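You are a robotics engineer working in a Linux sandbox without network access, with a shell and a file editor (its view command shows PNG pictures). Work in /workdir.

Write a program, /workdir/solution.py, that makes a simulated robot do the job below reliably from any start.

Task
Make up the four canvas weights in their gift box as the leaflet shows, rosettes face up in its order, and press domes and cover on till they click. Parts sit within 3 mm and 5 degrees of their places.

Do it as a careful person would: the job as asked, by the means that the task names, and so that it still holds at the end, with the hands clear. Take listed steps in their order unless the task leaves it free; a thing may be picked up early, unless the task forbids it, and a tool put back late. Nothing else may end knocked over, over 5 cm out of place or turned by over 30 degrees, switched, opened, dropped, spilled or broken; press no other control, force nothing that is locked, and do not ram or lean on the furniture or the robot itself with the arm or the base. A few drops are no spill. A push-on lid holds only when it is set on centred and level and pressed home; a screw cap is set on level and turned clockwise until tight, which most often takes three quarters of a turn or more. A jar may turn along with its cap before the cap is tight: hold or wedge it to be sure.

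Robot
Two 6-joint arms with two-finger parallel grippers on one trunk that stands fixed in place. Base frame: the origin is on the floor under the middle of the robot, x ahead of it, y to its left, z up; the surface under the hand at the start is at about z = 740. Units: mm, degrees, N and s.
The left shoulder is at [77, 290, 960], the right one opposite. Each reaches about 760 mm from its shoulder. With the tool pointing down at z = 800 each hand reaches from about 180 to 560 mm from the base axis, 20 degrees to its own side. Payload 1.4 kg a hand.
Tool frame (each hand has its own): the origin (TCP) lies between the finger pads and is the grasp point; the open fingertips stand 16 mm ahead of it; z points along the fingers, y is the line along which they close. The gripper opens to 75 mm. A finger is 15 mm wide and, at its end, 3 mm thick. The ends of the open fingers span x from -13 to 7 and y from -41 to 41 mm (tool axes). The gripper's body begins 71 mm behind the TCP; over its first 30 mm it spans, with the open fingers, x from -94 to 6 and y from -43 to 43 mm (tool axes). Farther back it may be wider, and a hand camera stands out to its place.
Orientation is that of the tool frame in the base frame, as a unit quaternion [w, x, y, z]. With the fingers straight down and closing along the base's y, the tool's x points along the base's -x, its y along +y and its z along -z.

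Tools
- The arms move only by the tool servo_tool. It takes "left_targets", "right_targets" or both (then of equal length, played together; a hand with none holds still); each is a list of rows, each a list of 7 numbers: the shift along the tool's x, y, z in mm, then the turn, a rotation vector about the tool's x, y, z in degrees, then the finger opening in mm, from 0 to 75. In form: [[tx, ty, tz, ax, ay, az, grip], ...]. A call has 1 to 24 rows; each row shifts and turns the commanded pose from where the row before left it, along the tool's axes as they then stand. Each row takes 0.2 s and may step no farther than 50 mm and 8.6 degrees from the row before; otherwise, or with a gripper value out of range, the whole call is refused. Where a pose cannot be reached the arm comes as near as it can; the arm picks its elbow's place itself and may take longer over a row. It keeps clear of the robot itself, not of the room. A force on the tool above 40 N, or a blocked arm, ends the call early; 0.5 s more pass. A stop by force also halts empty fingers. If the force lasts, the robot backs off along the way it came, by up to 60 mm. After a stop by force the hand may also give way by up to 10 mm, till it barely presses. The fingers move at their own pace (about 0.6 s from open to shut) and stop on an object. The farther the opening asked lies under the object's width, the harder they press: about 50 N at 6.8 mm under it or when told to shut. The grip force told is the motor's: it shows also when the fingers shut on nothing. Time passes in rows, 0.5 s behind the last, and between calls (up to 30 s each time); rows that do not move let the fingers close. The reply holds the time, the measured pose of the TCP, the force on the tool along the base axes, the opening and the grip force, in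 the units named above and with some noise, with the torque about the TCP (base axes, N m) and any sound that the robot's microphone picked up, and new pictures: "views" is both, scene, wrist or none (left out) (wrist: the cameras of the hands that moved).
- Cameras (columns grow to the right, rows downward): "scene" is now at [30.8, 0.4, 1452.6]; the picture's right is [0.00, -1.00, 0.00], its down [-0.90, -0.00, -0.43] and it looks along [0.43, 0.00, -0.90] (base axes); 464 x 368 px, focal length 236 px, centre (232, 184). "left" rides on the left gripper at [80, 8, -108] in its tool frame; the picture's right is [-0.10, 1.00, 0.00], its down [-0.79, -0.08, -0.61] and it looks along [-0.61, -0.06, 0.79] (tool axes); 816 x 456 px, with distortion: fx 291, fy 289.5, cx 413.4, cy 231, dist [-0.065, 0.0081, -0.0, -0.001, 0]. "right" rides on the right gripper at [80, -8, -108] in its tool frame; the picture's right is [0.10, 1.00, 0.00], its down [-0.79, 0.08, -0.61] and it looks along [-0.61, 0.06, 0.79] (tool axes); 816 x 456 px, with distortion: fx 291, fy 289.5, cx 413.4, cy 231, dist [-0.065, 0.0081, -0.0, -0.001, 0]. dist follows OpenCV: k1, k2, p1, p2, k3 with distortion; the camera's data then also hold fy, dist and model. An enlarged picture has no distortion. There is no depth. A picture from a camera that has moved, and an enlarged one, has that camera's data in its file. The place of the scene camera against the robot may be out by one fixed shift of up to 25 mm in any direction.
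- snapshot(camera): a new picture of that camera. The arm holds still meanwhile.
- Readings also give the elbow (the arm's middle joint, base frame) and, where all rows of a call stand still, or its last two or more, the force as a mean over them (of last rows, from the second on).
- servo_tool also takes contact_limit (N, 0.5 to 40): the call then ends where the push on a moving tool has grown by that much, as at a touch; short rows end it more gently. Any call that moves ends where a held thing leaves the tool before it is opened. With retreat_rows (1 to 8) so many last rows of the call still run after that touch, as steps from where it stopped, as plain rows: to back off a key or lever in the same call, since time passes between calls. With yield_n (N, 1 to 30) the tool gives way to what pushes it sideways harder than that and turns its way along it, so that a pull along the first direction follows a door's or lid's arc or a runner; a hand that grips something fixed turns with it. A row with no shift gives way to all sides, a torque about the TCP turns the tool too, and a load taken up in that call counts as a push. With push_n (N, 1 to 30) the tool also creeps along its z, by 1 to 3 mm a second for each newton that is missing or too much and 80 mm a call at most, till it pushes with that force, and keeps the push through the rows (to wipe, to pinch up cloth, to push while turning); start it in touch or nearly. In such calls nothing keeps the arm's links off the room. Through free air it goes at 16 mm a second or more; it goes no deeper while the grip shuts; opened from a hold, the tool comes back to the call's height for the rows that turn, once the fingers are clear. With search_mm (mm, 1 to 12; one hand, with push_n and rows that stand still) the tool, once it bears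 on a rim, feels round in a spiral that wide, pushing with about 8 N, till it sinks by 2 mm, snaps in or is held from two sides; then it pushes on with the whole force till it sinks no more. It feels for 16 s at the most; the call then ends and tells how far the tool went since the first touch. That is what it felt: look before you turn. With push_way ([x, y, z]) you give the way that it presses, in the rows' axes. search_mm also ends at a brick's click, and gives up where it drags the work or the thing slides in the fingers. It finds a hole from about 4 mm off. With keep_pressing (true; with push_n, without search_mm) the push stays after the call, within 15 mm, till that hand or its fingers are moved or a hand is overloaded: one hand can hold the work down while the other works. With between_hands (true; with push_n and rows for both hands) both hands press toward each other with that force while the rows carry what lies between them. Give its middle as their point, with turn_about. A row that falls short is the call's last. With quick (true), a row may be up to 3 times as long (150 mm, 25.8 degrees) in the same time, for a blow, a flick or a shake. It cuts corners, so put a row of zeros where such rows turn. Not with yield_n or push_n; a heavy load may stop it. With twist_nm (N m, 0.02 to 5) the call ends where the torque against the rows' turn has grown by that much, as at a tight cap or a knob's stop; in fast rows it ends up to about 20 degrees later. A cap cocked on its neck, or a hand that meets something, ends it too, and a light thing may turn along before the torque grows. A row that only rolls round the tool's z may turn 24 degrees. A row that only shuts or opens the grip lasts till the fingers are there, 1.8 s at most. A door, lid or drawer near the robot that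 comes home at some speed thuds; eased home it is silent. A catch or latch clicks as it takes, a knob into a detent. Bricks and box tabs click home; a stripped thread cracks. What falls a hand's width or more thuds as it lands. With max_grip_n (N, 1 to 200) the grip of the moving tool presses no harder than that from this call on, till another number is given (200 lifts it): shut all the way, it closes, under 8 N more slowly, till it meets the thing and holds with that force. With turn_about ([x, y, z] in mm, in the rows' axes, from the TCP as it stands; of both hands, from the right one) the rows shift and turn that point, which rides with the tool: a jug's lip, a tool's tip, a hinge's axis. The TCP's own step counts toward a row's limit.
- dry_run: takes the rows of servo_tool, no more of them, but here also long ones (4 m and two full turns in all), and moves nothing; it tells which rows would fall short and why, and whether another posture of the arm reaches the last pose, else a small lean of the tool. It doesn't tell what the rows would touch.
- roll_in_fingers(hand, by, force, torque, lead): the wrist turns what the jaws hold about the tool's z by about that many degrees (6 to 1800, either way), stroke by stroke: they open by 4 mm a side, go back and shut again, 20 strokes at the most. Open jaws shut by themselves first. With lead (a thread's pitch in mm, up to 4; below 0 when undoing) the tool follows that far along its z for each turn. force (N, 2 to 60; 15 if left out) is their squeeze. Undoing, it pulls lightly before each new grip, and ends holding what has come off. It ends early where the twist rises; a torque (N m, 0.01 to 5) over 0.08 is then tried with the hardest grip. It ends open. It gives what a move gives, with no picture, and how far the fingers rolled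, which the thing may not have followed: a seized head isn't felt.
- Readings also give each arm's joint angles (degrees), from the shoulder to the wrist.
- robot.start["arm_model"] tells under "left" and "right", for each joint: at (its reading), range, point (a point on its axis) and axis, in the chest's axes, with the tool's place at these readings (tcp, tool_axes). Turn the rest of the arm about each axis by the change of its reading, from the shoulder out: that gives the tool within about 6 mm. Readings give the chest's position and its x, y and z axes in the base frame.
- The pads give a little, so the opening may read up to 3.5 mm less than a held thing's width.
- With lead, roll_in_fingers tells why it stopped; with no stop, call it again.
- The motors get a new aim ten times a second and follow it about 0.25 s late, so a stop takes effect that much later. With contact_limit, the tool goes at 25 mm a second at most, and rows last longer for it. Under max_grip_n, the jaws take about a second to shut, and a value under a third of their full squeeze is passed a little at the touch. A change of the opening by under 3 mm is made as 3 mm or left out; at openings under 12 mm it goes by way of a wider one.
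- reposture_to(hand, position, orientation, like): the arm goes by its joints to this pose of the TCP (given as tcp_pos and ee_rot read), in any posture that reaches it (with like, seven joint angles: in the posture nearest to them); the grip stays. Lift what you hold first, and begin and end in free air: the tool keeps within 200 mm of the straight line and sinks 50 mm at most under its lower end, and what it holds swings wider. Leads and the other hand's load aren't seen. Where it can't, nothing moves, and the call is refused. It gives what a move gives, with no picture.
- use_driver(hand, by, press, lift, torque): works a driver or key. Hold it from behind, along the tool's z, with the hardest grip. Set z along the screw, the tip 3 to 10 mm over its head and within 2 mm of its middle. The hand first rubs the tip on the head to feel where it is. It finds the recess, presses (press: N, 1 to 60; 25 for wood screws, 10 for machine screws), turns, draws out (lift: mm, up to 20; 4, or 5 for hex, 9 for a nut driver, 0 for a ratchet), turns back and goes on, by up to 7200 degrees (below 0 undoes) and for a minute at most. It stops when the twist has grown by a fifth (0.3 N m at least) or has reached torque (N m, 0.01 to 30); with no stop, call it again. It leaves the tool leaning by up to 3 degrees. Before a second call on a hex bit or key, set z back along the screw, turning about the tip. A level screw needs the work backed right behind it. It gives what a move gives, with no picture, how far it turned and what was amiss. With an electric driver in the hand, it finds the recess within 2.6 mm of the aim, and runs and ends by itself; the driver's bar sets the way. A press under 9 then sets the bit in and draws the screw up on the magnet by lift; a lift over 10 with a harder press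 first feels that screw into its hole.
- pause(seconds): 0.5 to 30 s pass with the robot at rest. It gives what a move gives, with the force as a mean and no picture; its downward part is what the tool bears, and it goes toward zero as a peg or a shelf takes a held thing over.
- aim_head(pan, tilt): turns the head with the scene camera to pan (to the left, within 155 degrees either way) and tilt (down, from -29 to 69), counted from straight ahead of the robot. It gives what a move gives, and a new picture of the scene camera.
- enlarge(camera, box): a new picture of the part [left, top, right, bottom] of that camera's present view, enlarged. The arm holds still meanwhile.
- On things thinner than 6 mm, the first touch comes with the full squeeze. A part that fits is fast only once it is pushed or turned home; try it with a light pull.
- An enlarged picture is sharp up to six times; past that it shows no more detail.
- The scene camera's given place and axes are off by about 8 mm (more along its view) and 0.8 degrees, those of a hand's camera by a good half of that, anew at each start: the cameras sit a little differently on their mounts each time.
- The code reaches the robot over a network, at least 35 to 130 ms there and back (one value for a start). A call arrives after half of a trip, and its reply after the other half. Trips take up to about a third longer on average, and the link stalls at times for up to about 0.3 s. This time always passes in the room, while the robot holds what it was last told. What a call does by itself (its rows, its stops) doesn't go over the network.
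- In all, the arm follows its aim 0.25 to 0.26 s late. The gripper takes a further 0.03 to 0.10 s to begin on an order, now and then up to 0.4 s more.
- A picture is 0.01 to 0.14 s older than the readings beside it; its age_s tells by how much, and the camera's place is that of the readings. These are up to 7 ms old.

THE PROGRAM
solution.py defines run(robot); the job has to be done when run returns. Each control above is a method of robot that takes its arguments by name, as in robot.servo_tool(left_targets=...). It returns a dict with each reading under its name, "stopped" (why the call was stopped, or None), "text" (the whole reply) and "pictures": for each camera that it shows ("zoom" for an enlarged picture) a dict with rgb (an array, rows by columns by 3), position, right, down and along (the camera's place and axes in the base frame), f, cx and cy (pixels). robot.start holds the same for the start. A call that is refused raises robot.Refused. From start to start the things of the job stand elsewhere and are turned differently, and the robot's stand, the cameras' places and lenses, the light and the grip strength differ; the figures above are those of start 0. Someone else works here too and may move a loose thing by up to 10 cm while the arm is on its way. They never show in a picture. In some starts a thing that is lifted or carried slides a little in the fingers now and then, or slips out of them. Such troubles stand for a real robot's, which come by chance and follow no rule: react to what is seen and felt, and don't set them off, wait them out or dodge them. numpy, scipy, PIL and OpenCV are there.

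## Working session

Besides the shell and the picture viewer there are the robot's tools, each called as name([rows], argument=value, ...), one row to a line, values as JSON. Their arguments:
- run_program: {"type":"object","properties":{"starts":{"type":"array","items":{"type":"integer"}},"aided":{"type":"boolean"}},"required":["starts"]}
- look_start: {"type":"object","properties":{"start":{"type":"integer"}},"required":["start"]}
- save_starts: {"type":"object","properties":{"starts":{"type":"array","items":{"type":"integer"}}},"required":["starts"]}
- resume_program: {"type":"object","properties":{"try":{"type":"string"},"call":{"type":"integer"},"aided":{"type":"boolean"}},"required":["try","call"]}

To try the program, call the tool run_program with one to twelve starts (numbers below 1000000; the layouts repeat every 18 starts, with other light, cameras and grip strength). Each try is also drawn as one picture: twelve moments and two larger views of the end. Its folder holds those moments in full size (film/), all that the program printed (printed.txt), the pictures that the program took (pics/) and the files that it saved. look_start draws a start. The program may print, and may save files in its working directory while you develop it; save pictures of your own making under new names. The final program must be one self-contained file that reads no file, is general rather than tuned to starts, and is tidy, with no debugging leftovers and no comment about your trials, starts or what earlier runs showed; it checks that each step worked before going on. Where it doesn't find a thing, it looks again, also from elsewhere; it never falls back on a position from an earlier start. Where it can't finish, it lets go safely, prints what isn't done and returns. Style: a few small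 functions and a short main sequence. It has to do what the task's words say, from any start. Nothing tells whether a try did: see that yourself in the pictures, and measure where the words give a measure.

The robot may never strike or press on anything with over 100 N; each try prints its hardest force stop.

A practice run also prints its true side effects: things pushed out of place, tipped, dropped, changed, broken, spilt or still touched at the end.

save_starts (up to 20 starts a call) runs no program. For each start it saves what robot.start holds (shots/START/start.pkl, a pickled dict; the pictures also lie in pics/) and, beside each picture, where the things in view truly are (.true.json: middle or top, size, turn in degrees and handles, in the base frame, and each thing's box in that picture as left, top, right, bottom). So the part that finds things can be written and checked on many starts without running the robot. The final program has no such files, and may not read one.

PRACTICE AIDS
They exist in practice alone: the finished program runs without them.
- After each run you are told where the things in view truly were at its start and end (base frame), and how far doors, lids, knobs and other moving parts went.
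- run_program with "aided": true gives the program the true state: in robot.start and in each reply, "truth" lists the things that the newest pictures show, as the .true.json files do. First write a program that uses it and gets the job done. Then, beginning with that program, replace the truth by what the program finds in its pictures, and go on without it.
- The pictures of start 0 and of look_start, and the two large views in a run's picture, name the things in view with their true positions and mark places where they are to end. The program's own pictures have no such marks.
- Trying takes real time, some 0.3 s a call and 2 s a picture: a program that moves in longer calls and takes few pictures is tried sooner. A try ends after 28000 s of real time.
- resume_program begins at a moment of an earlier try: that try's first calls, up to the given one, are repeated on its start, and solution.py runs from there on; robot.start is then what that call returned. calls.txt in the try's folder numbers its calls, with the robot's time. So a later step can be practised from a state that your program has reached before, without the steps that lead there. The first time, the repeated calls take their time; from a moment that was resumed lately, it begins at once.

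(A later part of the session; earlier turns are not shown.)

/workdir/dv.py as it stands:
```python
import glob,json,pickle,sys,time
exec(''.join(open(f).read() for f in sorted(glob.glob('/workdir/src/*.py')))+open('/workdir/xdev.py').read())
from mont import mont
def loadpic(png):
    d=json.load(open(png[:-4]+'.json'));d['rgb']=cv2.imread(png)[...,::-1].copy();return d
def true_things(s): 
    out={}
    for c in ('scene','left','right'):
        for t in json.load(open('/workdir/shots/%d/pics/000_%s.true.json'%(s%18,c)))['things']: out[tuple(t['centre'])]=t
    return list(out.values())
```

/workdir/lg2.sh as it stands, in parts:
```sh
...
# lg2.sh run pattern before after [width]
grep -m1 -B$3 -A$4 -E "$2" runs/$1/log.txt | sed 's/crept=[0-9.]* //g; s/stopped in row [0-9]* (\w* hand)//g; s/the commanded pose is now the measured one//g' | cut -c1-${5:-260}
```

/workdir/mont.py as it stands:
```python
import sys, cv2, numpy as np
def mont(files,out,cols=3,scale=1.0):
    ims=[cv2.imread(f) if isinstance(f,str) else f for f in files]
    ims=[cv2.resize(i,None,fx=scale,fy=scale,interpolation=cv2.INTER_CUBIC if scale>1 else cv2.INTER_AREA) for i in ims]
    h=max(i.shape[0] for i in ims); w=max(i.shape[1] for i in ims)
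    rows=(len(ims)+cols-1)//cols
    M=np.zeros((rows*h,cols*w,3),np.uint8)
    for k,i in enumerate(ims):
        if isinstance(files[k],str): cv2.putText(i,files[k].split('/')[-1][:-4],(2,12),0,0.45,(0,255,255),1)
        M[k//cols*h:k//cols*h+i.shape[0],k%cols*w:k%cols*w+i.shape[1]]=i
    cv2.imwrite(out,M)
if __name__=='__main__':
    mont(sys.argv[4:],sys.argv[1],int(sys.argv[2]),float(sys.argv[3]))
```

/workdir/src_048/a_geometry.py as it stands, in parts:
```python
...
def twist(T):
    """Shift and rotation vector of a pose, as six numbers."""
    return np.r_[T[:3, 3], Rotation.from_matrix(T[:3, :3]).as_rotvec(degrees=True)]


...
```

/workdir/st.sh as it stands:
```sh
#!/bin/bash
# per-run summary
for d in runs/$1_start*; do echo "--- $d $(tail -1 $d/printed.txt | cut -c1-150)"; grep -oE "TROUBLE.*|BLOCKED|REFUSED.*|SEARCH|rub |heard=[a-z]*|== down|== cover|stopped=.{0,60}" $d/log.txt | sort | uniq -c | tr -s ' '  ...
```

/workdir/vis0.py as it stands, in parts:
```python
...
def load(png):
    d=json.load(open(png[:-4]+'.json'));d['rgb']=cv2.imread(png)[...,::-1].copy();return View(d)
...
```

run_program(starts=[77,78,79,80,81,82,83,84,85,86,87,88])

```text
start 77: the program ran to its end; ended at 1213 s after 855 calls; force stops 0; side effects: none; picture: runs/058_start77/film.png
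truly, at the start (base frame, mm): gift box base middle [421.0, 65.0, 748.0], turned -94.0 degrees; weight shell middle [322.0, 376.0, 750.0], turned 87.0 degrees; steel slug middle [428.0, 237.0, 746.0], turned -66.0 degrees; rosette disc middle [530.0, -170.0, 757.0], turned -90.0 degrees; weight shell middle [253.0, 1.0, 750.0], turned -111.0 degrees; steel slug middle [500.0, 346.0, 746.0], turned -144.0 degrees; rosette disc middle [460.0, -100.0, 757.0], turned -90.0 degrees; weight shell middle [401.0, 332.0, 750.0], turned 10.0 degrees; steel slug middle [255.0, 299.0, 746.0], turned 71.0 degrees; rosette disc middle [530.0, -100.0, 757.0], turned -90.0 degrees; weight shell middle [283.0, 94.0, 750.0], turned 59.0 degrees; steel slug middle [574.0, 344.0, 746.0], turned 138.0 degrees; rosette disc middle [460.0, -170.0, 757.0], turned -90.0 degrees; gold-rimmed dome middle [331.0, -19.0, 749.0], turned -69.0 degrees; gold-rimmed dome middle [247.0, -301.0, 749.0], turned -31.0 degrees; gold-rimmed dome middle [568.0, -272.0, 749.0], turned -134.0 degrees
truly, at the end (base frame, mm): gift box base middle [419.0, 66.0, 748.0], turned -95.0 degrees; weight shell middle [425.0, 150.0, 760.0], turned 3.0 degrees; steel slug middle [411.0, -18.0, 760.0], turned -13.0 degrees; rosette disc middle [424.0, 150.0, 769.0], turned -55.0 degrees; weight shell middle [412.0, -18.0, 760.0], turned -150.0 degrees; steel slug middle [425.0, 150.0, 760.0], turned 155.0 degrees; rosette disc middle [420.0, 94.0, 769.0], turned -69.0 degrees; weight shell middle [420.0, 94.0, 760.0], turned -69.0 degrees; steel slug middle [415.0, 38.0, 760.0], turned 146.0 degrees; rosette disc middle [415.0, 39.0, 769.0], turned -71.0 degrees; weight shell middle [416.0, 38.0, 760.0], turned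 19.0 degrees; steel slug middle [421.0, 95.0, 760.0], turned -177.0 degrees; rosette disc middle [411.0, -18.0, 769.0], turned -54.0 degrees; gold-rimmed dome middle [425.0, 150.0, 775.0], turned -117.0 degrees; gold-rimmed dome middle [412.0, -18.0, 775.0], turned -94.0 degrees; gold-rimmed dome middle [416.0, 38.0, 775.0], turned -83.0 degrees
The box is made up and closed.

start 78: the program ran to its end; ended at 1287 s after 985 calls; force stops 0; side effects: none; picture: runs/058_start78/film.png
truly, at the start (base frame, mm): gift box base middle [430.0, 9.0, 748.0], turned -88.0 degrees; weight shell middle [275.0, 127.0, 750.0], turned 88.0 degrees; steel slug middle [245.0, 297.0, 746.0], turned -152.0 degrees; rosette disc middle [579.0, -238.0, 757.0], turned -65.0 degrees; weight shell middle [342.0, 277.0, 750.0], turned 23.0 degrees; steel slug middle [252.0, 208.0, 746.0], turned -7.0 degrees; rosette disc middle [486.0, -205.0, 757.0], turned -65.0 degrees; weight shell middle [240.0, 36.0, 750.0], turned 169.0 degrees; steel slug middle [603.0, 208.0, 746.0], turned -164.0 degrees; rosette disc middle [549.0, -175.0, 757.0], turned -65.0 degrees; weight shell middle [438.0, 235.0, 750.0], turned 105.0 degrees; steel slug middle [505.0, 251.0, 746.0], turned -10.0 degrees; rosette disc middle [516.0, -268.0, 757.0], turned -65.0 degrees; gold-rimmed dome middle [270.0, -171.0, 749.0], turned -80.0 degrees; gold-rimmed dome middle [346.0, 140.0, 749.0], turned -9.0 degrees; gold-rimmed dome middle [318.0, -16.0, 749.0], turned -17.0 degrees
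truly, at the end (base frame, mm): gift box base middle [424.0, 19.0, 748.0], turned -87.0 degrees; weight shell middle [426.0, -9.0, 760.0], turned 106.0 degrees; steel slug middle [420.0, 104.0, 760.0], turned -69.0 degrees; rosette disc middle [419.0, 103.0, 769.0], turned -5.0 degrees; weight shell middle [420.0, 103.0, 760.0], turned -1.0 degrees; steel slug middle [426.0, -9.0, 760.0], turned -26.0 degrees; rosette disc middle [422.0, 47.0, 769.0], turned -140.0 degrees; weight shell middle [429.0, -66.0, 760.0], turned -176.0 degrees; steel slug middle [429.0, -66.0, 760.0], turned 163.0 degrees; rosette disc middle [426.0, -9.0, 769.0], turned -26.0 degrees; weight shell middle [422.0, 47.0, 760.0], turned 64.0 degrees; steel slug middle [422.0, 47.0, 760.0], turned -54.0 degrees; rosette disc middle [429.0, -66.0, 769.0], turned -65.0 degrees; gold-rimmed dome middle [426.0, -9.0, 775.0], turned -164.0 degrees; gold-rimmed dome middle [420.0, 103.0, 775.0], turned -23.0 degrees; gold-rimmed dome middle [422.0, 47.0, 775.0], turned -17.0 degrees
The box is made up and closed.

start 79: the program ran to its end; ended at 1243 s after 926 calls; force stops 0; side effects: none; picture: runs/058_start79/film.png
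truly, at the start (base frame, mm): gift box base middle [469.0, 62.0, 748.0], turned -95.0 degrees; weight shell middle [299.0, 253.0, 750.0], turned -173.0 degrees; steel slug middle [392.0, 118.0, 746.0], turned -69.0 degrees; rosette disc middle [580.0, -187.0, 757.0], turned -101.0 degrees; weight shell middle [379.0, 368.0, 750.0], turned -48.0 degrees; steel slug middle [381.0, -21.0, 746.0], turned 86.0 degrees; rosette disc middle [525.0, -105.0, 757.0], turned -101.0 degrees; weight shell middle [314.0, -52.0, 750.0], turned 154.0 degrees; steel slug middle [432.0, 234.0, 746.0], turned -8.0 degrees; rosette disc middle [594.0, -119.0, 757.0], turned -101.0 degrees; weight shell middle [572.0, 308.0, 750.0], turned -109.0 degrees; steel slug middle [435.0, 285.0, 746.0], turned -82.0 degrees; rosette disc middle [511.0, -174.0, 757.0], turned -101.0 degrees; gold-rimmed dome middle [321.0, 139.0, 749.0], turned -128.0 degrees; gold-rimmed dome middle [493.0, -321.0, 749.0], turned 109.0 degrees; gold-rimmed dome middle [318.0, -140.0, 749.0], turned 32.0 degrees
truly, at the end (base frame, mm): gift box base middle [468.0, 62.0, 748.0], turned -95.0 degrees; weight shell middle [465.0, 34.0, 760.0], turned -107.0 degrees; steel slug middle [465.0, 34.0, 760.0], turned 1.0 degrees; rosette disc middle [474.0, 146.0, 769.0], turned -50.0 degrees; weight shell middle [474.0, 146.0, 760.0], turned -141.0 degrees; steel slug middle [461.0, -21.0, 760.0], turned -28.0 degrees; rosette disc middle [470.0, 91.0, 769.0], turned -61.0 degrees; weight shell middle [461.0, -22.0, 760.0], turned 37.0 degrees; steel slug middle [470.0, 90.0, 760.0], turned -24.0 degrees; rosette disc middle [464.0, 34.0, 769.0], turned -65.0 degrees; weight shell middle [470.0, 90.0, 760.0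], turned -75.0 degrees; steel slug middle [474.0, 146.0, 760.0], turned -129.0 degrees; rosette disc middle [460.0, -22.0, 769.0], turned -68.0 degrees; gold-rimmed dome middle [474.0, 146.0, 775.0], turned -176.0 degrees; gold-rimmed dome middle [461.0, -22.0, 775.0], turned 39.0 degrees; gold-rimmed dome middle [470.0, 90.0, 775.0], turned -97.0 degrees
The box is made up and closed.

start 80: the program ran to its end; ended at 1246 s after 904 calls; force stops 0; side effects: none; picture: runs/058_start80/film.png
truly, at the start (base frame, mm): gift box base middle [455.0, 126.0, 748.0], turned -95.0 degrees; weight shell middle [448.0, 381.0, 750.0], turned 97.0 degrees; steel slug middle [282.0, 180.0, 746.0], turned -29.0 degrees; rosette disc middle [531.0, -141.0, 757.0], turned -90.0 degrees; weight shell middle [351.0, 225.0, 750.0], turned 59.0 degrees; steel slug middle [324.0, 300.0, 746.0], turned 95.0 degrees; rosette disc middle [461.0, -71.0, 757.0], turned -90.0 degrees; weight shell middle [393.0, 307.0, 750.0], turned -81.0 degrees; steel slug middle [608.0, 425.0, 746.0], turned 82.0 degrees; rosette disc middle [531.0, -71.0, 757.0], turned -90.0 degrees; weight shell middle [319.0, 390.0, 750.0], turned 63.0 degrees; steel slug middle [480.0, 299.0, 746.0], turned 103.0 degrees; rosette disc middle [461.0, -141.0, 757.0], turned -90.0 degrees; gold-rimmed dome middle [363.0, -28.0, 749.0], turned -15.0 degrees; gold-rimmed dome middle [456.0, -239.0, 749.0], turned 61.0 degrees; gold-rimmed dome middle [324.0, -213.0, 749.0], turned -44.0 degrees
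truly, at the end (base frame, mm): gift box base middle [457.0, 132.0, 748.0], turned -94.0 degrees; weight shell middle [459.0, 160.0, 760.0], turned 4.0 degrees; steel slug middle [452.0, 49.0, 760.0], turned 61.0 degrees; rosette disc middle [462.0, 217.0, 769.0], turned -117.0 degrees; weight shell middle [452.0, 49.0, 760.0], turned 87.0 degrees; steel slug middle [459.0, 161.0, 760.0], turned 15.0 degrees; rosette disc middle [459.0, 161.0, 769.0], turned -94.0 degrees; weight shell middle [455.0, 105.0, 760.0], turned -171.0 degrees; rosette disc middle [455.0, 105.0, 769.0], turned -53.0 degrees; weight shell middle [462.0, 216.0, 760.0], turned 74.0 degrees; steel slug middle [455.0, 105.0, 760.0], turned 43.0 degrees; rosette disc middle [451.0, 49.0, 769.0], turned -69.0 degrees; gold-rimmed dome middle [459.0, 160.0, 775.0], turned 71.0 degrees; gold-rimmed dome middle [452.0, 49.0, 775.0], turned 97.0 degrees; gold-rimmed dome middle [455.0, 105.0, 775.0], turned -41.0 degrees; gold-rimmed dome middle [462.0, 216.0, 775.0], turned -81.0 degrees
The box is made up and closed.

start 81: the program ran to its end; ended at 1161 s after 788 calls; force stops 0; side effects: none; picture: runs/058_start81/film.png
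truly, at the start (base frame, mm): gift box base middle [452.0, 115.0, 748.0], turned -87.0 degrees; weight shell middle [289.0, 309.0, 750.0], turned -171.0 degrees; steel slug middle [518.0, 405.0, 746.0], turned 99.0 degrees; rosette disc middle [623.0, -120.0, 757.0], turned -85.0 degrees; weight shell middle [303.0, 230.0, 750.0], turned -33.0 degrees; steel slug middle [313.0, 426.0, 746.0], turned 67.0 degrees; rosette disc middle [547.0, -56.0, 757.0], turned -85.0 degrees; weight shell middle [375.0, 321.0, 750.0], turned -98.0 degrees; steel slug middle [584.0, 328.0, 746.0], turned -125.0 degrees; rosette disc middle [617.0, -50.0, 757.0], turned -85.0 degrees; weight shell middle [464.0, 279.0, 750.0], turned -12.0 degrees; steel slug middle [628.0, 399.0, 746.0], turned -44.0 degrees; rosette disc middle [554.0, -126.0, 757.0], turned -85.0 degrees; gold-rimmed dome middle [302.0, -167.0, 749.0], turned -151.0 degrees; gold-rimmed dome middle [441.0, -231.0, 749.0], turned 20.0 degrees; gold-rimmed dome middle [301.0, 122.0, 749.0], turned 137.0 degrees
truly, at the end (base frame, mm): gift box base middle [449.0, 116.0, 748.0], turned -87.0 degrees; weight shell middle [448.0, 144.0, 760.0], turned 106.0 degrees; steel slug middle [448.0, 144.0, 760.0], turned -41.0 degrees; rosette disc middle [444.0, 200.0, 769.0], turned -37.0 degrees; weight shell middle [454.0, 32.0, 760.0], turned -141.0 degrees; steel slug middle [444.0, 200.0, 760.0], turned -7.0 degrees; rosette disc middle [447.0, 144.0, 769.0], turned -50.0 degrees; weight shell middle [444.0, 200.0, 760.0], turned -116.0 degrees; steel slug middle [453.0, 32.0, 760.0], turned -167.0 degrees; rosette disc middle [451.0, 87.0, 769.0], turned -52.0 degrees; weight shell middle [451.0, 88.0, 760.0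], turned -173.0 degrees; rosette disc middle [453.0, 31.0, 769.0], turned -51.0 degrees; gold-rimmed dome middle [451.0, 88.0, 775.0], turned -147.0 degrees; gold-rimmed dome middle [454.0, 32.0, 775.0], turned -59.0 degrees; gold-rimmed dome middle [444.0, 200.0, 775.0], turned 113.0 degrees; gold-rimmed dome middle [448.0, 144.0, 775.0], turned 92.0 degrees
The box is made up and closed.

start 82: the program ran to its end; ended at 1091 s after 845 calls; force stops 0; side effects: none; picture: runs/058_start82/film.png
truly, at the start (base frame, mm): gift box base middle [387.0, -13.0, 748.0], turned -87.0 degrees; weight shell middle [208.0, 61.0, 750.0], turned -7.0 degrees; steel slug middle [263.0, -26.0, 746.0], turned -130.0 degrees; rosette disc middle [497.0, -252.0, 757.0], turned -67.0 degrees; weight shell middle [588.0, 237.0, 750.0], turned 156.0 degrees; steel slug middle [495.0, 154.0, 746.0], turned 16.0 degrees; rosette disc middle [405.0, -215.0, 757.0], turned -67.0 degrees; weight shell middle [300.0, 221.0, 750.0], turned -68.0 degrees; steel slug middle [374.0, 167.0, 746.0], turned -106.0 degrees; rosette disc middle [470.0, -188.0, 757.0], turned -67.0 degrees; weight shell middle [289.0, 41.0, 750.0], turned 161.0 degrees; steel slug middle [434.0, 167.0, 746.0], turned -174.0 degrees; rosette disc middle [433.0, -280.0, 757.0], turned -67.0 degrees; gold-rimmed dome middle [301.0, -227.0, 749.0], turned -1.0 degrees; gold-rimmed dome middle [208.0, -298.0, 749.0], turned 87.0 degrees; gold-rimmed dome middle [287.0, -139.0, 749.0], turned 39.0 degrees
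truly, at the end (base frame, mm): gift box base middle [387.0, -12.0, 748.0], turned -87.0 degrees; weight shell middle [388.0, -41.0, 760.0], turned 83.0 degrees; steel slug middle [391.0, -97.0, 760.0], turned -137.0 degrees; rosette disc middle [384.0, 72.0, 769.0], turned -119.0 degrees; weight shell middle [383.0, 72.0, 760.0], turned 128.0 degrees; steel slug middle [388.0, -41.0, 760.0], turned -14.0 degrees; rosette disc middle [386.0, 16.0, 769.0], turned -126.0 degrees; weight shell middle [386.0, 16.0, 760.0], turned -137.0 degrees; steel slug middle [386.0, 16.0, 760.0], turned -123.0 degrees; rosette disc middle [389.0, -41.0, 769.0], turned -18.0 degrees; weight shell middle [391.0, -97.0, 760.0], turned -180.0 degrees; steel slug middle [383.0, 72.0, 760.0], turned 158.0 degrees; rosette disc middle [391.0, -96.0, 769.0], turned -9.0 degrees; gold-rimmed dome middle [386.0, 16.0, 775.0], turned -82.0 degrees; gold-rimmed dome middle [388.0, -41.0, 775.0], turned 14.0 degrees; gold-rimmed dome middle [383.0, 72.0, 775.0], turned -41.0 degrees
The box is made up and closed.

start 83: the program ran to its end; ended at 1247 s after 938 calls; force stops 0; side effects: none; picture: runs/058_start83/film.png
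truly, at the start (base frame, mm): gift box base middle [437.0, -51.0, 748.0], turned -93.0 degrees; weight shell middle [252.0, -3.0, 750.0], turned 21.0 degrees; steel slug middle [647.0, 193.0, 746.0], turned 164.0 degrees; rosette disc middle [510.0, -315.0, 757.0], turned -96.0 degrees; weight shell middle [255.0, 230.0, 750.0], turned -13.0 degrees; steel slug middle [521.0, 140.0, 746.0], turned 77.0 degrees; rosette disc middle [447.0, -238.0, 757.0], turned -96.0 degrees; weight shell middle [415.0, 118.0, 750.0], turned -171.0 degrees; steel slug middle [254.0, 114.0, 746.0], turned 110.0 degrees; rosette disc middle [517.0, -245.0, 757.0], turned -96.0 degrees; weight shell middle [336.0, -11.0, 750.0], turned 112.0 degrees; steel slug middle [398.0, 185.0, 746.0], turned -112.0 degrees; rosette disc middle [440.0, -308.0, 757.0], turned -96.0 degrees; gold-rimmed dome middle [324.0, -100.0, 749.0], turned 84.0 degrees; gold-rimmed dome middle [322.0, -202.0, 749.0], turned -174.0 degrees; gold-rimmed dome middle [546.0, -423.0, 749.0], turned -163.0 degrees
truly, at the end (base frame, mm): gift box base middle [433.0, -53.0, 748.0], turned -93.0 degrees; weight shell middle [431.0, -81.0, 760.0], turned -18.0 degrees; steel slug middle [437.0, 32.0, 760.0], turned 154.0 degrees; rosette disc middle [437.0, 31.0, 769.0], turned -159.0 degrees; weight shell middle [437.0, 31.0, 760.0], turned 59.0 degrees; steel slug middle [431.0, -81.0, 760.0], turned 46.0 degrees; rosette disc middle [435.0, -25.0, 769.0], turned -31.0 degrees; weight shell middle [434.0, -25.0, 760.0], turned -55.0 degrees; steel slug middle [427.0, -137.0, 760.0], turned 89.0 degrees; rosette disc middle [431.0, -80.0, 769.0], turned -56.0 degrees; weight shell middle [428.0, -137.0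, 760.0], turned 93.0 degrees; steel slug middle [434.0, -25.0, 760.0], turned -23.0 degrees; rosette disc middle [428.0, -137.0, 769.0], turned -38.0 degrees; gold-rimmed dome middle [437.0, 31.0, 775.0], turned 75.0 degrees; gold-rimmed dome middle [434.0, -25.0, 775.0], turned -114.0 degrees; gold-rimmed dome middle [431.0, -81.0, 775.0], turned 168.0 degrees
The box is made up and closed.

start 84: the program ran to its end; ended at 1149 s after 882 calls; force stops 0; side effects: none; picture: runs/058_start84/film.png
truly, at the start (base frame, mm): gift box base middle [395.0, 43.0, 748.0], turned -48.0 degrees; weight shell middle [304.0, 200.0, 750.0], turned 62.0 degrees; steel slug middle [642.0, 284.0, 746.0], turned 35.0 degrees; rosette disc middle [531.0, -231.0, 757.0], turned -90.0 degrees; weight shell middle [311.0, 277.0, 750.0], turned -83.0 degrees; steel slug middle [382.0, 192.0, 746.0], turned 8.0 degrees; rosette disc middle [460.0, -162.0, 757.0], turned -90.0 degrees; weight shell middle [579.0, 222.0, 750.0], turned 97.0 degrees; steel slug middle [582.0, 294.0, 746.0], turned -41.0 degrees; rosette disc middle [530.0, -161.0, 757.0], turned -90.0 degrees; weight shell middle [380.0, 287.0, 750.0], turned -96.0 degrees; steel slug middle [476.0, 234.0, 746.0], turned -147.0 degrees; rosette disc middle [461.0, -232.0, 757.0], turned -90.0 degrees; gold-rimmed dome middle [337.0, -319.0, 749.0], turned -92.0 degrees; gold-rimmed dome middle [366.0, -249.0, 749.0], turned -86.0 degrees; gold-rimmed dome middle [327.0, -173.0, 749.0], turned -131.0 degrees
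truly, at the end (base frame, mm): gift box base middle [393.0, 42.0, 748.0], turned -46.0 degrees; weight shell middle [450.0, -19.0, 760.0], turned -24.0 degrees; steel slug middle [373.0, 62.0, 760.0], turned -16.0 degrees; rosette disc middle [335.0, 102.0, 769.0], turned 3.0 degrees; weight shell middle [373.0, 62.0, 760.0], turned -131.0 degrees; steel slug middle [450.0, -18.0, 760.0], turned -14.0 degrees; rosette disc middle [372.0, 62.0, 769.0], turned -135.0 degrees; weight shell middle [412.0, 22.0, 760.0], turned 178.0 degrees; steel slug middle [335.0, 102.0, 760.0], turned 42.0 degrees; rosette disc middle [411.0, 22.0, 769.0], turned -48.0 degrees; weight shell middle [334.0, 102.0, 760.0], turned -126.0 degrees; rosette disc middle [451.0, -19.0, 769.0], turned -152.0 degrees; gold-rimmed dome middle [450.0, -19.0, 775.0], turned -142.0 degrees; gold-rimmed dome middle [373.0, 62.0, 775.0], turned -123.0 degrees; gold-rimmed dome middle [334.0, 102.0, 775.0], turned 168.0 degrees; gold-rimmed dome middle [412.0, 22.0, 775.0], turned -129.0 degrees
The box is made up and closed.

start 85: the program ran to its end; ended at 1964 s after 1295 calls; force stops 0; side effects: none; picture: runs/058_start85/film.png
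truly, at the start (base frame, mm): gift box base middle [340.0, -67.0, 748.0], turned -88.0 degrees; weight shell middle [211.0, 152.0, 750.0], turned -82.0 degrees; steel slug middle [341.0, 183.0, 746.0], turned 94.0 degrees; rosette disc middle [377.0, -317.0, 757.0], turned -75.0 degrees; weight shell middle [363.0, 106.0, 750.0], turned 97.0 degrees; steel slug middle [531.0, 96.0, 746.0], turned -117.0 degrees; rosette disc middle [292.0, -267.0, 757.0], turned -75.0 degrees; weight shell middle [288.0, 104.0, 750.0], turned -18.0 degrees; steel slug middle [449.0, 217.0, 746.0], turned 141.0 degrees; rosette disc middle [359.0, -249.0, 757.0], turned -75.0 degrees; weight shell middle [248.0, 6.0, 750.0], turned 146.0 degrees; steel slug middle [435.0, 100.0, 746.0], turned 50.0 degrees; rosette disc middle [310.0, -335.0, 757.0], turned -75.0 degrees; gold-rimmed dome middle [246.0, -86.0, 749.0], turned 156.0 degrees; gold-rimmed dome middle [523.0, -277.0, 749.0], turned 71.0 degrees; gold-rimmed dome middle [204.0, -270.0, 749.0], turned -125.0 degrees
truly, at the end (base frame, mm): gift box base middle [338.0, -67.0, 748.0], turned -88.0 degrees; weight shell middle [335.0, 17.0, 760.0], turned -86.0 degrees; rosette disc middle [336.0, 16.0, 769.0], turned -25.0 degrees; weight shell middle [337.0, -39.0, 760.0], turned 78.0 degrees; rosette disc middle [338.0, -39.0, 769.0], turned 6.0 degrees; weight shell middle [338.0, -95.0, 760.0], turned -30.0 degrees; rosette disc middle [339.0, -95.0, 769.0], turned -34.0 degrees; weight shell middle [340.0, -151.0, 760.0], turned -124.0 degrees; rosette disc middle [340.0, -151.0, 769.0], turned -8.0 degrees; gold-rimmed dome middle [335.0, 17.0, 775.0], turned 173.0 degrees; gold-rimmed dome middle [338.0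, -95.0, 775.0], turned -132.0 degrees; gold-rimmed dome middle [337.0, -39.0, 775.0], turned 171.0 degrees; gold-rimmed dome middle [340.0, -151.0, 775.0], turned -159.0 degrees; box cover middle [338.0, -67.0, 769.0], turned 92.0 degrees; peg board middle [334.0, -292.0, 747.0], turned -75.0 degrees
The box is made up and closed.

start 86: the program ran to its end; ended at 1224 s after 839 calls; force stops 0; side effects: none; picture: runs/058_start86/film.png
truly, at the start (base frame, mm): gift box base middle [463.0, 42.0, 748.0], turned -86.0 degrees; weight shell middle [315.0, 225.0, 750.0], turned -114.0 degrees; steel slug middle [324.0, 69.0, 746.0], turned -19.0 degrees; rosette disc middle [569.0, -201.0, 757.0], turned -81.0 degrees; weight shell middle [694.0, 218.0, 750.0], turned 17.0 degrees; steel slug middle [404.0, 208.0, 746.0], turned -44.0 degrees; rosette disc middle [489.0, -143.0, 757.0], turned -81.0 degrees; weight shell middle [388.0, 79.0, 750.0], turned -90.0 degrees; steel slug middle [475.0, 257.0, 746.0], turned 89.0 degrees; rosette disc middle [558.0, -132.0, 757.0], turned -81.0 degrees; weight shell middle [338.0, -21.0, 750.0], turned 26.0 degrees; steel slug middle [395.0, 277.0, 746.0], turned -117.0 degrees; rosette disc middle [500.0, -212.0, 757.0], turned -81.0 degrees; gold-rimmed dome middle [441.0, -302.0, 749.0], turned 58.0 degrees; gold-rimmed dome middle [573.0, -337.0, 749.0], turned 135.0 degrees; gold-rimmed dome middle [343.0, -112.0, 749.0], turned 149.0 degrees
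truly, at the end (base frame, mm): gift box base middle [462.0, 44.0, 748.0], turned -87.0 degrees; weight shell middle [457.0, 128.0, 760.0], turned -167.0 degrees; steel slug middle [467.0, -39.0, 760.0], turned -103.0 degrees; rosette disc middle [457.0, 128.0, 769.0], turned -45.0 degrees; weight shell middle [460.0, 72.0, 760.0], turned -6.0 degrees; steel slug middle [463.0, 16.0, 760.0], turned 22.0 degrees; rosette disc middle [460.0, 71.0, 769.0], turned -43.0 degrees; weight shell middle [463.0, 16.0, 760.0], turned -13.0 degrees; steel slug middle [460.0, 72.0, 760.0], turned 47.0 degrees; rosette disc middle [462.0, 16.0, 769.0], turned -47.0 degrees; weight shell middle [466.0, -40.0, 760.0], turned -77.0 degrees; steel slug middle [457.0, 127.0, 760.0], turned -153.0 degrees; rosette disc middle [466.0, -39.0, 769.0], turned -149.0 degrees; gold-rimmed dome middle [463.0, 16.0, 775.0], turned -12.0 degrees; gold-rimmed dome middle [466.0, -40.0, 775.0], turned -159.0 degrees; gold-rimmed dome middle [457.0, 128.0, 775.0], turned 62.0 degrees
The box is made up and closed.

start 87: the program ran to its end; ended at 1337 s after 979 calls; force stops 0; side effects: none; picture: runs/058_start87/film.png
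truly, at the start (base frame, mm): gift box base middle [415.0, 11.0, 748.0], turned -92.0 degrees; weight shell middle [260.0, 212.0, 750.0], turned 125.0 degrees; rosette disc middle [565.0, -161.0, 757.0], turned -87.0 degrees; weight shell middle [322.0, 121.0, 750.0], turned -41.0 degrees; steel slug middle [277.0, 41.0, 746.0], turned -21.0 degrees; rosette disc middle [492.0, -95.0, 757.0], turned -87.0 degrees; weight shell middle [283.0, -28.0, 750.0], turned 59.0 degrees; steel slug middle [403.0, 191.0, 746.0], turned -62.0 degrees; rosette disc middle [562.0, -92.0, 757.0], turned -87.0 degrees; weight shell middle [422.0, 270.0, 750.0], turned -89.0 degrees; steel slug middle [286.0, 310.0, 746.0], turned -24.0 degrees; rosette disc middle [495.0, -165.0, 757.0], turned -87.0 degrees; gold-rimmed dome middle [456.0, -326.0, 749.0], turned -40.0 degrees; gold-rimmed dome middle [243.0, -271.0, 749.0], turned -101.0 degrees; gold-rimmed dome middle [370.0, -180.0, 749.0], turned -18.0 degrees; gold-rimmed dome middle [370.0, -311.0, 749.0], turned -119.0 degrees
truly, at the end (base frame, mm): gift box base middle [415.0, 11.0, 748.0], turned -92.0 degrees; weight shell middle [416.0, 39.0, 760.0], turned 115.0 degrees; rosette disc middle [418.0, 96.0, 769.0], turned -54.0 degrees; weight shell middle [414.0, -17.0, 760.0], turned -124.0 degrees; steel slug middle [411.0, -74.0, 760.0], turned -25.0 degrees; rosette disc middle [416.0, 39.0, 769.0], turned -54.0 degrees; weight shell middle [411.0, -73.0, 760.0], turned 41.0 degrees; steel slug middle [414.0, -17.0, 760.0], turned -158.0 degrees; rosette disc middle [413.0, -17.0, 769.0], turned -55.0 degrees; weight shell middle [418.0, 96.0, 760.0], turned -168.0 degrees; steel slug middle [418.0, 96.0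, 760.0], turned -101.0 degrees; rosette disc middle [411.0, -73.0, 769.0], turned -103.0 degrees; gold-rimmed dome middle [411.0, -73.0, 775.0], turned 12.0 degrees; gold-rimmed dome middle [416.0, 39.0, 775.0], turned -66.0 degrees; gold-rimmed dome middle [418.0, 96.0, 775.0], turned 116.0 degrees; gold-rimmed dome middle [414.0, -17.0, 775.0], turned -48.0 degrees
The box is made up and closed.

start 88: the program ran to its end; ended at 1132 s after 820 calls; force stops 0; side effects: none; picture: runs/058_start88/film.png
truly, at the start (base frame, mm): gift box base middle [361.0, 135.0, 748.0], turned -86.0 degrees; weight shell middle [232.0, 191.0, 750.0], turned 22.0 degrees; steel slug middle [404.0, 323.0, 746.0], turned -16.0 degrees; rosette disc middle [475.0, -149.0, 757.0], turned -86.0 degrees; weight shell middle [214.0, 364.0, 750.0], turned 12.0 degrees; steel slug middle [468.0, 296.0, 746.0], turned -89.0 degrees; rosette disc middle [401.0, -84.0, 757.0], turned -86.0 degrees; weight shell middle [220.0, 272.0, 750.0], turned -22.0 degrees; steel slug middle [446.0, 390.0, 746.0], turned 165.0 degrees; rosette disc middle [470.0, -80.0, 757.0], turned -86.0 degrees; weight shell middle [305.0, 383.0, 750.0], turned 67.0 degrees; steel slug middle [570.0, 394.0, 746.0], turned 134.0 degrees; rosette disc middle [405.0, -154.0, 757.0], turned -86.0 degrees; gold-rimmed dome middle [241.0, 43.0, 749.0], turned 137.0 degrees; gold-rimmed dome middle [223.0, -67.0, 749.0], turned -24.0 degrees; gold-rimmed dome middle [307.0, -95.0, 749.0], turned -69.0 degrees
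truly, at the end (base frame, mm): gift box base middle [361.0, 136.0, 748.0], turned -86.0 degrees; weight shell middle [367.0, 52.0, 760.0], turned -43.0 degrees; steel slug middle [362.0, 109.0, 760.0], turned -69.0 degrees; rosette disc middle [355.0, 220.0, 769.0], turned -76.0 degrees; weight shell middle [358.0, 165.0, 760.0], turned -116.0 degrees; steel slug middle [367.0, 52.0, 760.0], turned -128.0 degrees; rosette disc middle [358.0, 165.0, 769.0], turned 14.0 degrees; weight shell middle [362.0, 109.0, 760.0], turned -119.0 degrees; steel slug middle [358.0, 165.0, 760.0], turned 107.0 degrees; rosette disc middle [363.0, 109.0, 769.0], turned 131.0 degrees; weight shell middle [355.0, 220.0, 760.0], turned 32.0 degrees; rosette disc middle [367.0, 52.0, 769.0], turned -16.0 degrees; gold-rimmed dome middle [355.0, 220.0, 775.0], turned 148.0 degrees; gold-rimmed dome middle [358.0, 165.0, 775.0], turned -102.0 degrees; gold-rimmed dome middle [362.0, 109.0, 775.0], turned -14.0 degrees; gold-rimmed dome middle [367.0, 52.0, 775.0], turned -13.0 degrees
The box is made up and closed.
```

```bash
cd /workdir && rm -rf src_058 && cp -r src src_058 && ./st.sh 058 | paste - - | sed 's/The box is made up and closed.//; s/runs\///' | cut -c1-420; for d in runs/058_*; do echo -n "${d: -2}:$(grep -c 'rel 0 ' $d/log.txt)/$(grep -c 'rel 46' $d/log.txt) "; done; ls runs/058_start77/film; python3 -c "
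import cv2;print(cv2.imread('runs/058_start77/film.png').shape)"
```

```text
--- 058_start77 	 1 == cover; 2 BLOCKED; 1 TROUBLE the fingers do not get round the dome part; 1 TROUBLE the left arm stopped: stopped in row 4 (left hand): the held thing left the tool; the commanded pose is now the measured one; 1 TROUBLE the shell part is not where it was; 5 heard=snap; 1 rub ; 1 stopped=stopped in row 4 (left hand): the held thing left the tool; ;
--- 058_start78 	 1 == cover; 5 heard=snap; 2 rub ;
--- 058_start79 	 1 == cover; 3 BLOCKED; 1 TROUBLE the dome part is not where it was; 5 heard=snap; 1 rub ;
--- 058_start80 	 1 == cover; 5 heard=snap; 1 rub ;
--- 058_start81 	 1 == cover; 1 BLOCKED; 5 heard=snap; 1 rub ;
--- 058_start82 	 1 == cover; 1 BLOCKED; 5 heard=snap; 1 rub ;
--- 058_start83 	 1 == cover; 5 heard=snap; 2 rub ;
--- 058_start84 	 1 == cover; 2 BLOCKED; 5 heard=snap; 3 rub ;
--- 058_start85 	 3 == cover; 3 BLOCKED; 1 SEARCH; 1 TROUBLE the cover does not go down on the box; 2 TROUBLE the dome part is not where it was; 5 heard=snap; 3 rub ;
--- 058_start86 	 1 == cover; 1 BLOCKED; 1 TROUBLE the slug part is not where it was; 5 heard=snap; 2 rub ;
--- 058_start87 	 1 == cover; 5 BLOCKED; 1 TROUBLE the shell part is not where it was; 5 heard=snap; 1 rub ;
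--- 058_start88 	 1 == cover; 5 heard=snap;
77:1/2 78:1/2 79:1/1 80:2/3 81:1/2 82:1/2 83:1/1 84:1/2 85:6/9 86:1/1 87:1/1 88:1/2 00_0s.png
01_38s.png
02_82s.png
03_142s.png
04_212s.png
05_296s.png
06_384s.png
07_531s.png
08_736s.png
09_908s.png
10_1061s.png
11_1213s.png
(1000, 1280, 3)
```

```bash
cd /workdir && sed 's/crept=[0-9.]* //g; s/held=\[[^]]*\] //; s/moved=\[[^]]*\] //; s/by=\[[^]]*\] //' runs/058_start85/log.txt | sed -n '/== cover/,$p' | grep -vE "^[0-9]+\| sup=" | cut -c1-170 | head -70; grep -E "rel (12|11|0) " runs/058_start80/log.txt | sed 's/.*sup=/sup=/'
```

```text
133| == cover right 3.61 [0.0 0.0 22.9 -0.0 -160.0 -0.0]
133| head=0.89 sup=0.79
136| miss=[-3.9 -2.0 1.0 0.4 -0.2 -0.1] w=59.30
138| box=0.67 head=0.71 sup=0.48 rel 46 [-7.1 -0.8 47.7 -1.4 0.7 0.1] [0.9 0.5 -1.1]
140| box=0.66 head=0.67 sup=0.46 rel 46 [-0.6 -0.2 45.7 0.1 -0.4 -0.1] [-1.0 -2.8 -0.9]
142| box=0.63 head=0.53 sup=0.42 rel 28 [-2.1 0.7 26.7 -2.3 0.9 -0.4] [0.9 -0.6 -0.4]
144| box=0.64 head=0.51 sup=0.42 rel 28 [1.6 -0.2 28.9 -1.9 1.0 0.4] [-1.2 -1.3 -0.1]
146| box=0.64 head=0.41 sup=0.45 rel 17 [1.9 0.6 18.6 -4.1 3.5 0.4] [0.3 1.0 2.3]
148| box=0.64 head=0.39 sup=0.45 rel 17 [2.2 0.9 18.3 -4.0 3.6 0.5] [0.3 1.0 2.3]
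150| box=0.57 head=0.39 sup=0.45 rel 12 [2.2 2.9 12.7 -3.6 2.7 0.1] [0.8 -0.6 0.9]
152| box=0.63 head=0.45 sup=0.46 rel 11 [-2.5 -1.5 9.2 -3.8 1.9 -0.1] [0.3 0.6 -1.2]
154| box=0.63 head=0.39 sup=0.47 rel 0 [-1.2 -1.1 4.7 -1.3 1.7 -0.1] [0.2 3.5 1.2]
156| box=0.67 head=0.64 sup=0.44 rel 46 [7.3 2.6 44.8 -0.6 1.7 0.1] [1.3 1.9 -0.5]
158| box=0.65 head=0.71 sup=0.49 rel 46 [0.2 -0.7 44.9 0.1 -0.9 0.2] [0.4 0.7 -1.1]
160| box=0.68 head=0.66 sup=0.52 rel 28 [1.1 -0.3 28.7 1.8 -1.5 0.2] [-1.3 -2.4 0.2]
162| box=0.66 head=0.66 sup=0.51 rel 17 [-4.5 -1.9 16.5 3.6 -2.8 0.1] [-0.6 -0.7 0.4]
164| box=0.62 head=0.67 sup=0.51 rel 17 [-1.8 -1.7 16.8 4.3 -3.6 0.1] [-3.1 -3.3 -0.4]
166| box=0.60 head=0.64 sup=0.61 rel 12 [-3.5 -1.5 13.5 5.2 -4.5 -0.1] [0.4 0.8 -1.0]
168| box=0.55 head=0.56 sup=0.53 rel 11 [-0.0 -0.3 10.4 3.9 -1.6 -0.2] [0.1 -0.6 -1.2]
170| box=0.62 head=0.52 sup=0.45 rel 0 [0.2 0.5 3.3 -0.1 1.4 0.1] [-2.1 -3.1 2.0]
172| box=0.67 head=0.68 sup=0.53 rel 46 [-0.1 1.0 45.9 -0.1 -0.4 0.2] [1.3 2.7 -0.5]
174| box=0.64 head=0.63 sup=0.51 rel 28 [-1.4 -0.6 29.7 2.3 0.0 -0.1] [-1.1 -1.9 -0.1]
176| box=0.55 head=0.49 sup=0.48 rel 17 [0.9 -2.2 17.0 3.2 2.7 -0.1] [-0.6 -2.9 -0.8]
178| box=0.59 head=0.47 sup=0.47 rel 17 [2.8 -2.1 16.7 3.5 2.9 -0.0] [0.6 0.5 -1.1]
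180| box=0.60 head=0.46 sup=0.49 rel 12 [3.0 -1.9 11.9 3.6 2.6 0.2] [0.2 0.2 0.9]
182| box=0.61 head=0.44 sup=0.48 rel 11 [-1.8 0.7 9.6 2.7 2.3 -0.3] [0.6 1.3 -0.8]
184| box=0.61 head=0.44 sup=0.42 rel 0 [-5.5 -0.5 4.6 -2.0 1.2 -0.1] [1.0 1.6 0.9]
186| box=0.63 head=0.66 sup=0.49 rel 46 [0.8 -0.1 46.9 1.0 -0.9 -0.2] [0.2 -0.6 -0.8]
188| box=0.63 head=0.62 sup=0.46 rel 28 [-0.8 -0.5 27.2 -2.4 -0.8 -0.3] [-1.0 -0.7 -1.1]
190| box=0.64 head=0.55 sup=0.50 rel 17 [-3.1 2.1 17.7 -4.1 -2.8 -0.3] [0.5 1.8 -1.2]
192| box=0.58 head=0.61 sup=0.51 rel 12 [-2.3 1.5 13.9 -5.3 -3.5 0.1] [1.9 2.3 -0.5]
194| box=0.63 head=0.55 sup=0.49 rel 11 [-0.2 0.6 13.7 -5.9 -3.2 0.1] [0.0 0.1 1.0]
196| box=0.63 head=0.42 sup=0.45 rel 0 [1.8 -0.3 7.4 0.0 1.2 0.1] [-2.6 -3.1 4.3]
196| TROUBLE the cover does not go down on the box
196| BOX=[1.5 -0.1 0.1] head=0.80 map co440,-126
196| == cover right 4.54 [0.0 -0.9 22.4 -1.7 -159.7 9.8]
196| head=0.81 sup=0.84
199| miss=[-2.5 0.7 -2.8 -0.4 0.1 -0.1] w=61.60
201| box=0.70 head=0.70 sup=0.51 rel 46 [1.6 -0.8 43.9 -1.4 -0.6 -0.5] [1.4 0.7 -1.1]
203| box=0.67 head=0.61 sup=0.46 rel 28 [4.2 -1.9 28.3 -3.2 3.5 -0.2] [-1.0 -2.0 -1.5]
205| box=0.69 head=0.57 sup=0.50 rel 28 [-4.4 -0.4 32.0 -3.0 2.4 -0.2] [0.7 1.8 0.0]
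207| box=0.68 head=0.55 sup=0.52 rel 28 [-1.4 0.5 28.1 -2.3 0.8 0.2] [-0.2 0.3 -0.6]
209| box=0.63 head=0.36 sup=0.43 rel 17 [14.2 1.0 12.5 -3.8 7.8 -0.4] [-1.0 -2.4 -1.2]
211| box=0.65 head=0.57 sup=0.52 rel 17 [8.6 2.6 14.2 -3.3 3.9 0.3] [0.6 -0.4 -1.9]
213| box=0.65 head=0.65 sup=0.55 rel 17 [3.8 2.6 15.2 -3.4 2.0 0.3] [-0.4 0.3 -2.9]
215| box=0.65 head=0.65 sup=0.54 rel 12 [3.8 2.6 15.8 -3.2 2.0 0.2] [-0.4 0.3 -2.9]
217| box=0.60 head=0.67 sup=0.54 rel 11 [3.0 -1.7 9.3 -4.1 0.5 0.5] [-2.0 1.0 0.0]
219| box=0.60 head=0.65 sup=0.51 rel 0 [3.9 -0.5 -0.8 -0.9 -0.1 0.8] [1.1 4.5 2.3]
219| box=0.63 RES [0.5 -1.0 2.6 -1.6 -0.2 -0.4] 0.58 0.62 RES [5.9 0.7 4.7 1.1 1.6 -0.4] 0.72 0.89 RES [4.2 0.5 6.6 1.2 3.0 -0.1] 0.66 0.78
220| 8 10.70 11 15.30 14 18.10 17 20.80 20 23.20 23 27.10 26 29.00 29 30.20 32 33.50 [-6.4 -3.1 -8.6]
220| box=0.66 RES [1.0 0.3 0.6 0.4 -0.2 -0.3] 0.70 0.72
221| 8 13.40 11 15.00 14 19.80 17 21.90 20 24.50 23 28.00 26 30.00 29 32.40 32 35.10 [-5.7 -3.4 -6.4]
221| box=0.64 RES [0.1 -0.5 2.2 -0.8 0.5 0.2] 0.46 0.60 RES [7.6 1.5 -0.7 0.7 -1.0 -0.8] 0.79 0.76
222| == cover right 1.34 [0.0 0.0 22.9 0.0 180.0 0.0]
222| head=0.77 sup=0.68
225| miss=[-0.3 0.4 -1.4 0.4 0.3 -0.2] w=59.30
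227| box=0.67 head=0.82 sup=0.66 rel 46 [-16.3 -0.2 54.7 0.0 -2.0 0.2] [0.4 1.1 -0.7]
229| box=0.66 head=0.79 sup=0.71 rel 46 [1.0 0.6 49.5 -0.2 -0.6 -0.4] [-0.7 -0.6 0.2]
231| box=0.62 head=0.77 sup=0.66 rel 28 [0.8 -0.1 27.1 -2.3 1.3 -0.1] [0.2 0.2 0.4]
233| box=0.57 head=0.73 sup=0.65 rel 17 [2.4 2.8 15.9 -3.7 2.7 -0.1] [2.0 0.2 0.1]
235| box=0.58 head=0.72 sup=0.65 rel 12 [2.4 1.6 12.4 -4.2 2.4 0.1] [0.7 0.6 -0.1]
237| box=0.57 head=0.74 sup=0.62 rel 11 [0.3 0.2 9.7 -5.0 3.4 0.0] [-1.7 -0.8 -0.3]
239| box=0.62 head=0.67 sup=0.63 rel 0 [0.7 -0.4 2.6 -1.4 -0.2 0.4] [1.9 4.5 2.3]
239| box=0.61 RES [-0.0 0.7 0.3 0.9 0.7 0.2] 0.70 0.73
240| heard=snap [-2.9 -1.8 -1.6]
sup=0.60 rel 12 [4.1 -0.2 10.7 -4.8 3.5 0.2] [2.6 -0.8 -2.4]
sup=0.67 rel 11 [-2.2 -3.0 12.4 -2.3 2.2 0.1] [-0.2 0.3 -0.8]
sup=0.63 rel 0 [-2.2 1.3 4.2 0.5 1.0 -0.4] [-2.7 1.8 3.8]
sup=0.65 rel 12 [-3.4 -2.2 12.7 3.6 -2.2 0.0] [-1.6 0.6 -0.2]
sup=0.65 rel 11 [0.1 -1.4 7.2 3.1 -2.2 0.0] [1.5 -1.7 -1.5]
sup=0.65 rel 0 [0.1 -1.7 -1.6 0.1 1.1 -0.3] [1.0 -0.9 3.4]
```

```bash
cd /workdir && R=runs/058_start85 && python3 mont.py /tmp/m.jpg 2 0.8 $R/v138_held.jpg $R/v137_held.jpg $R/v154_held.jpg $R/v153_held.jpg; ls $R | grep -E "v(137|138|153|154)"; python3 - <<'EOF'
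from dv import *
d=pickle.load(open(glob.glob('runs/058_start85/ck*domes.pkl')[0],'rb'));a=d['arms'][1];print(a['pivots'],a['zero'],twist(a['tool']))
EOF
```

```text
v137_held.jpg
v137_held.pkl
v138_held.jpg
v138_held.pkl
v153_held.jpg
v153_held.pkl
v154_held.jpg
v154_held.pkl
[[  59.9 -300.   919.3]
 [  78.7 -293.1  960.2]
 [ 159.4 -263.6 1209.8]
 [ 396.  -177.2 1197.4]
 [ 433.7 -163.5 1123.7]
 [ 396.8 -176.6 1088.1]] [20.1 19.  87.6 72.9 89.5 20. ] [ 353.4 -175.2  956.9   -0.1  179.7    1. ]
```

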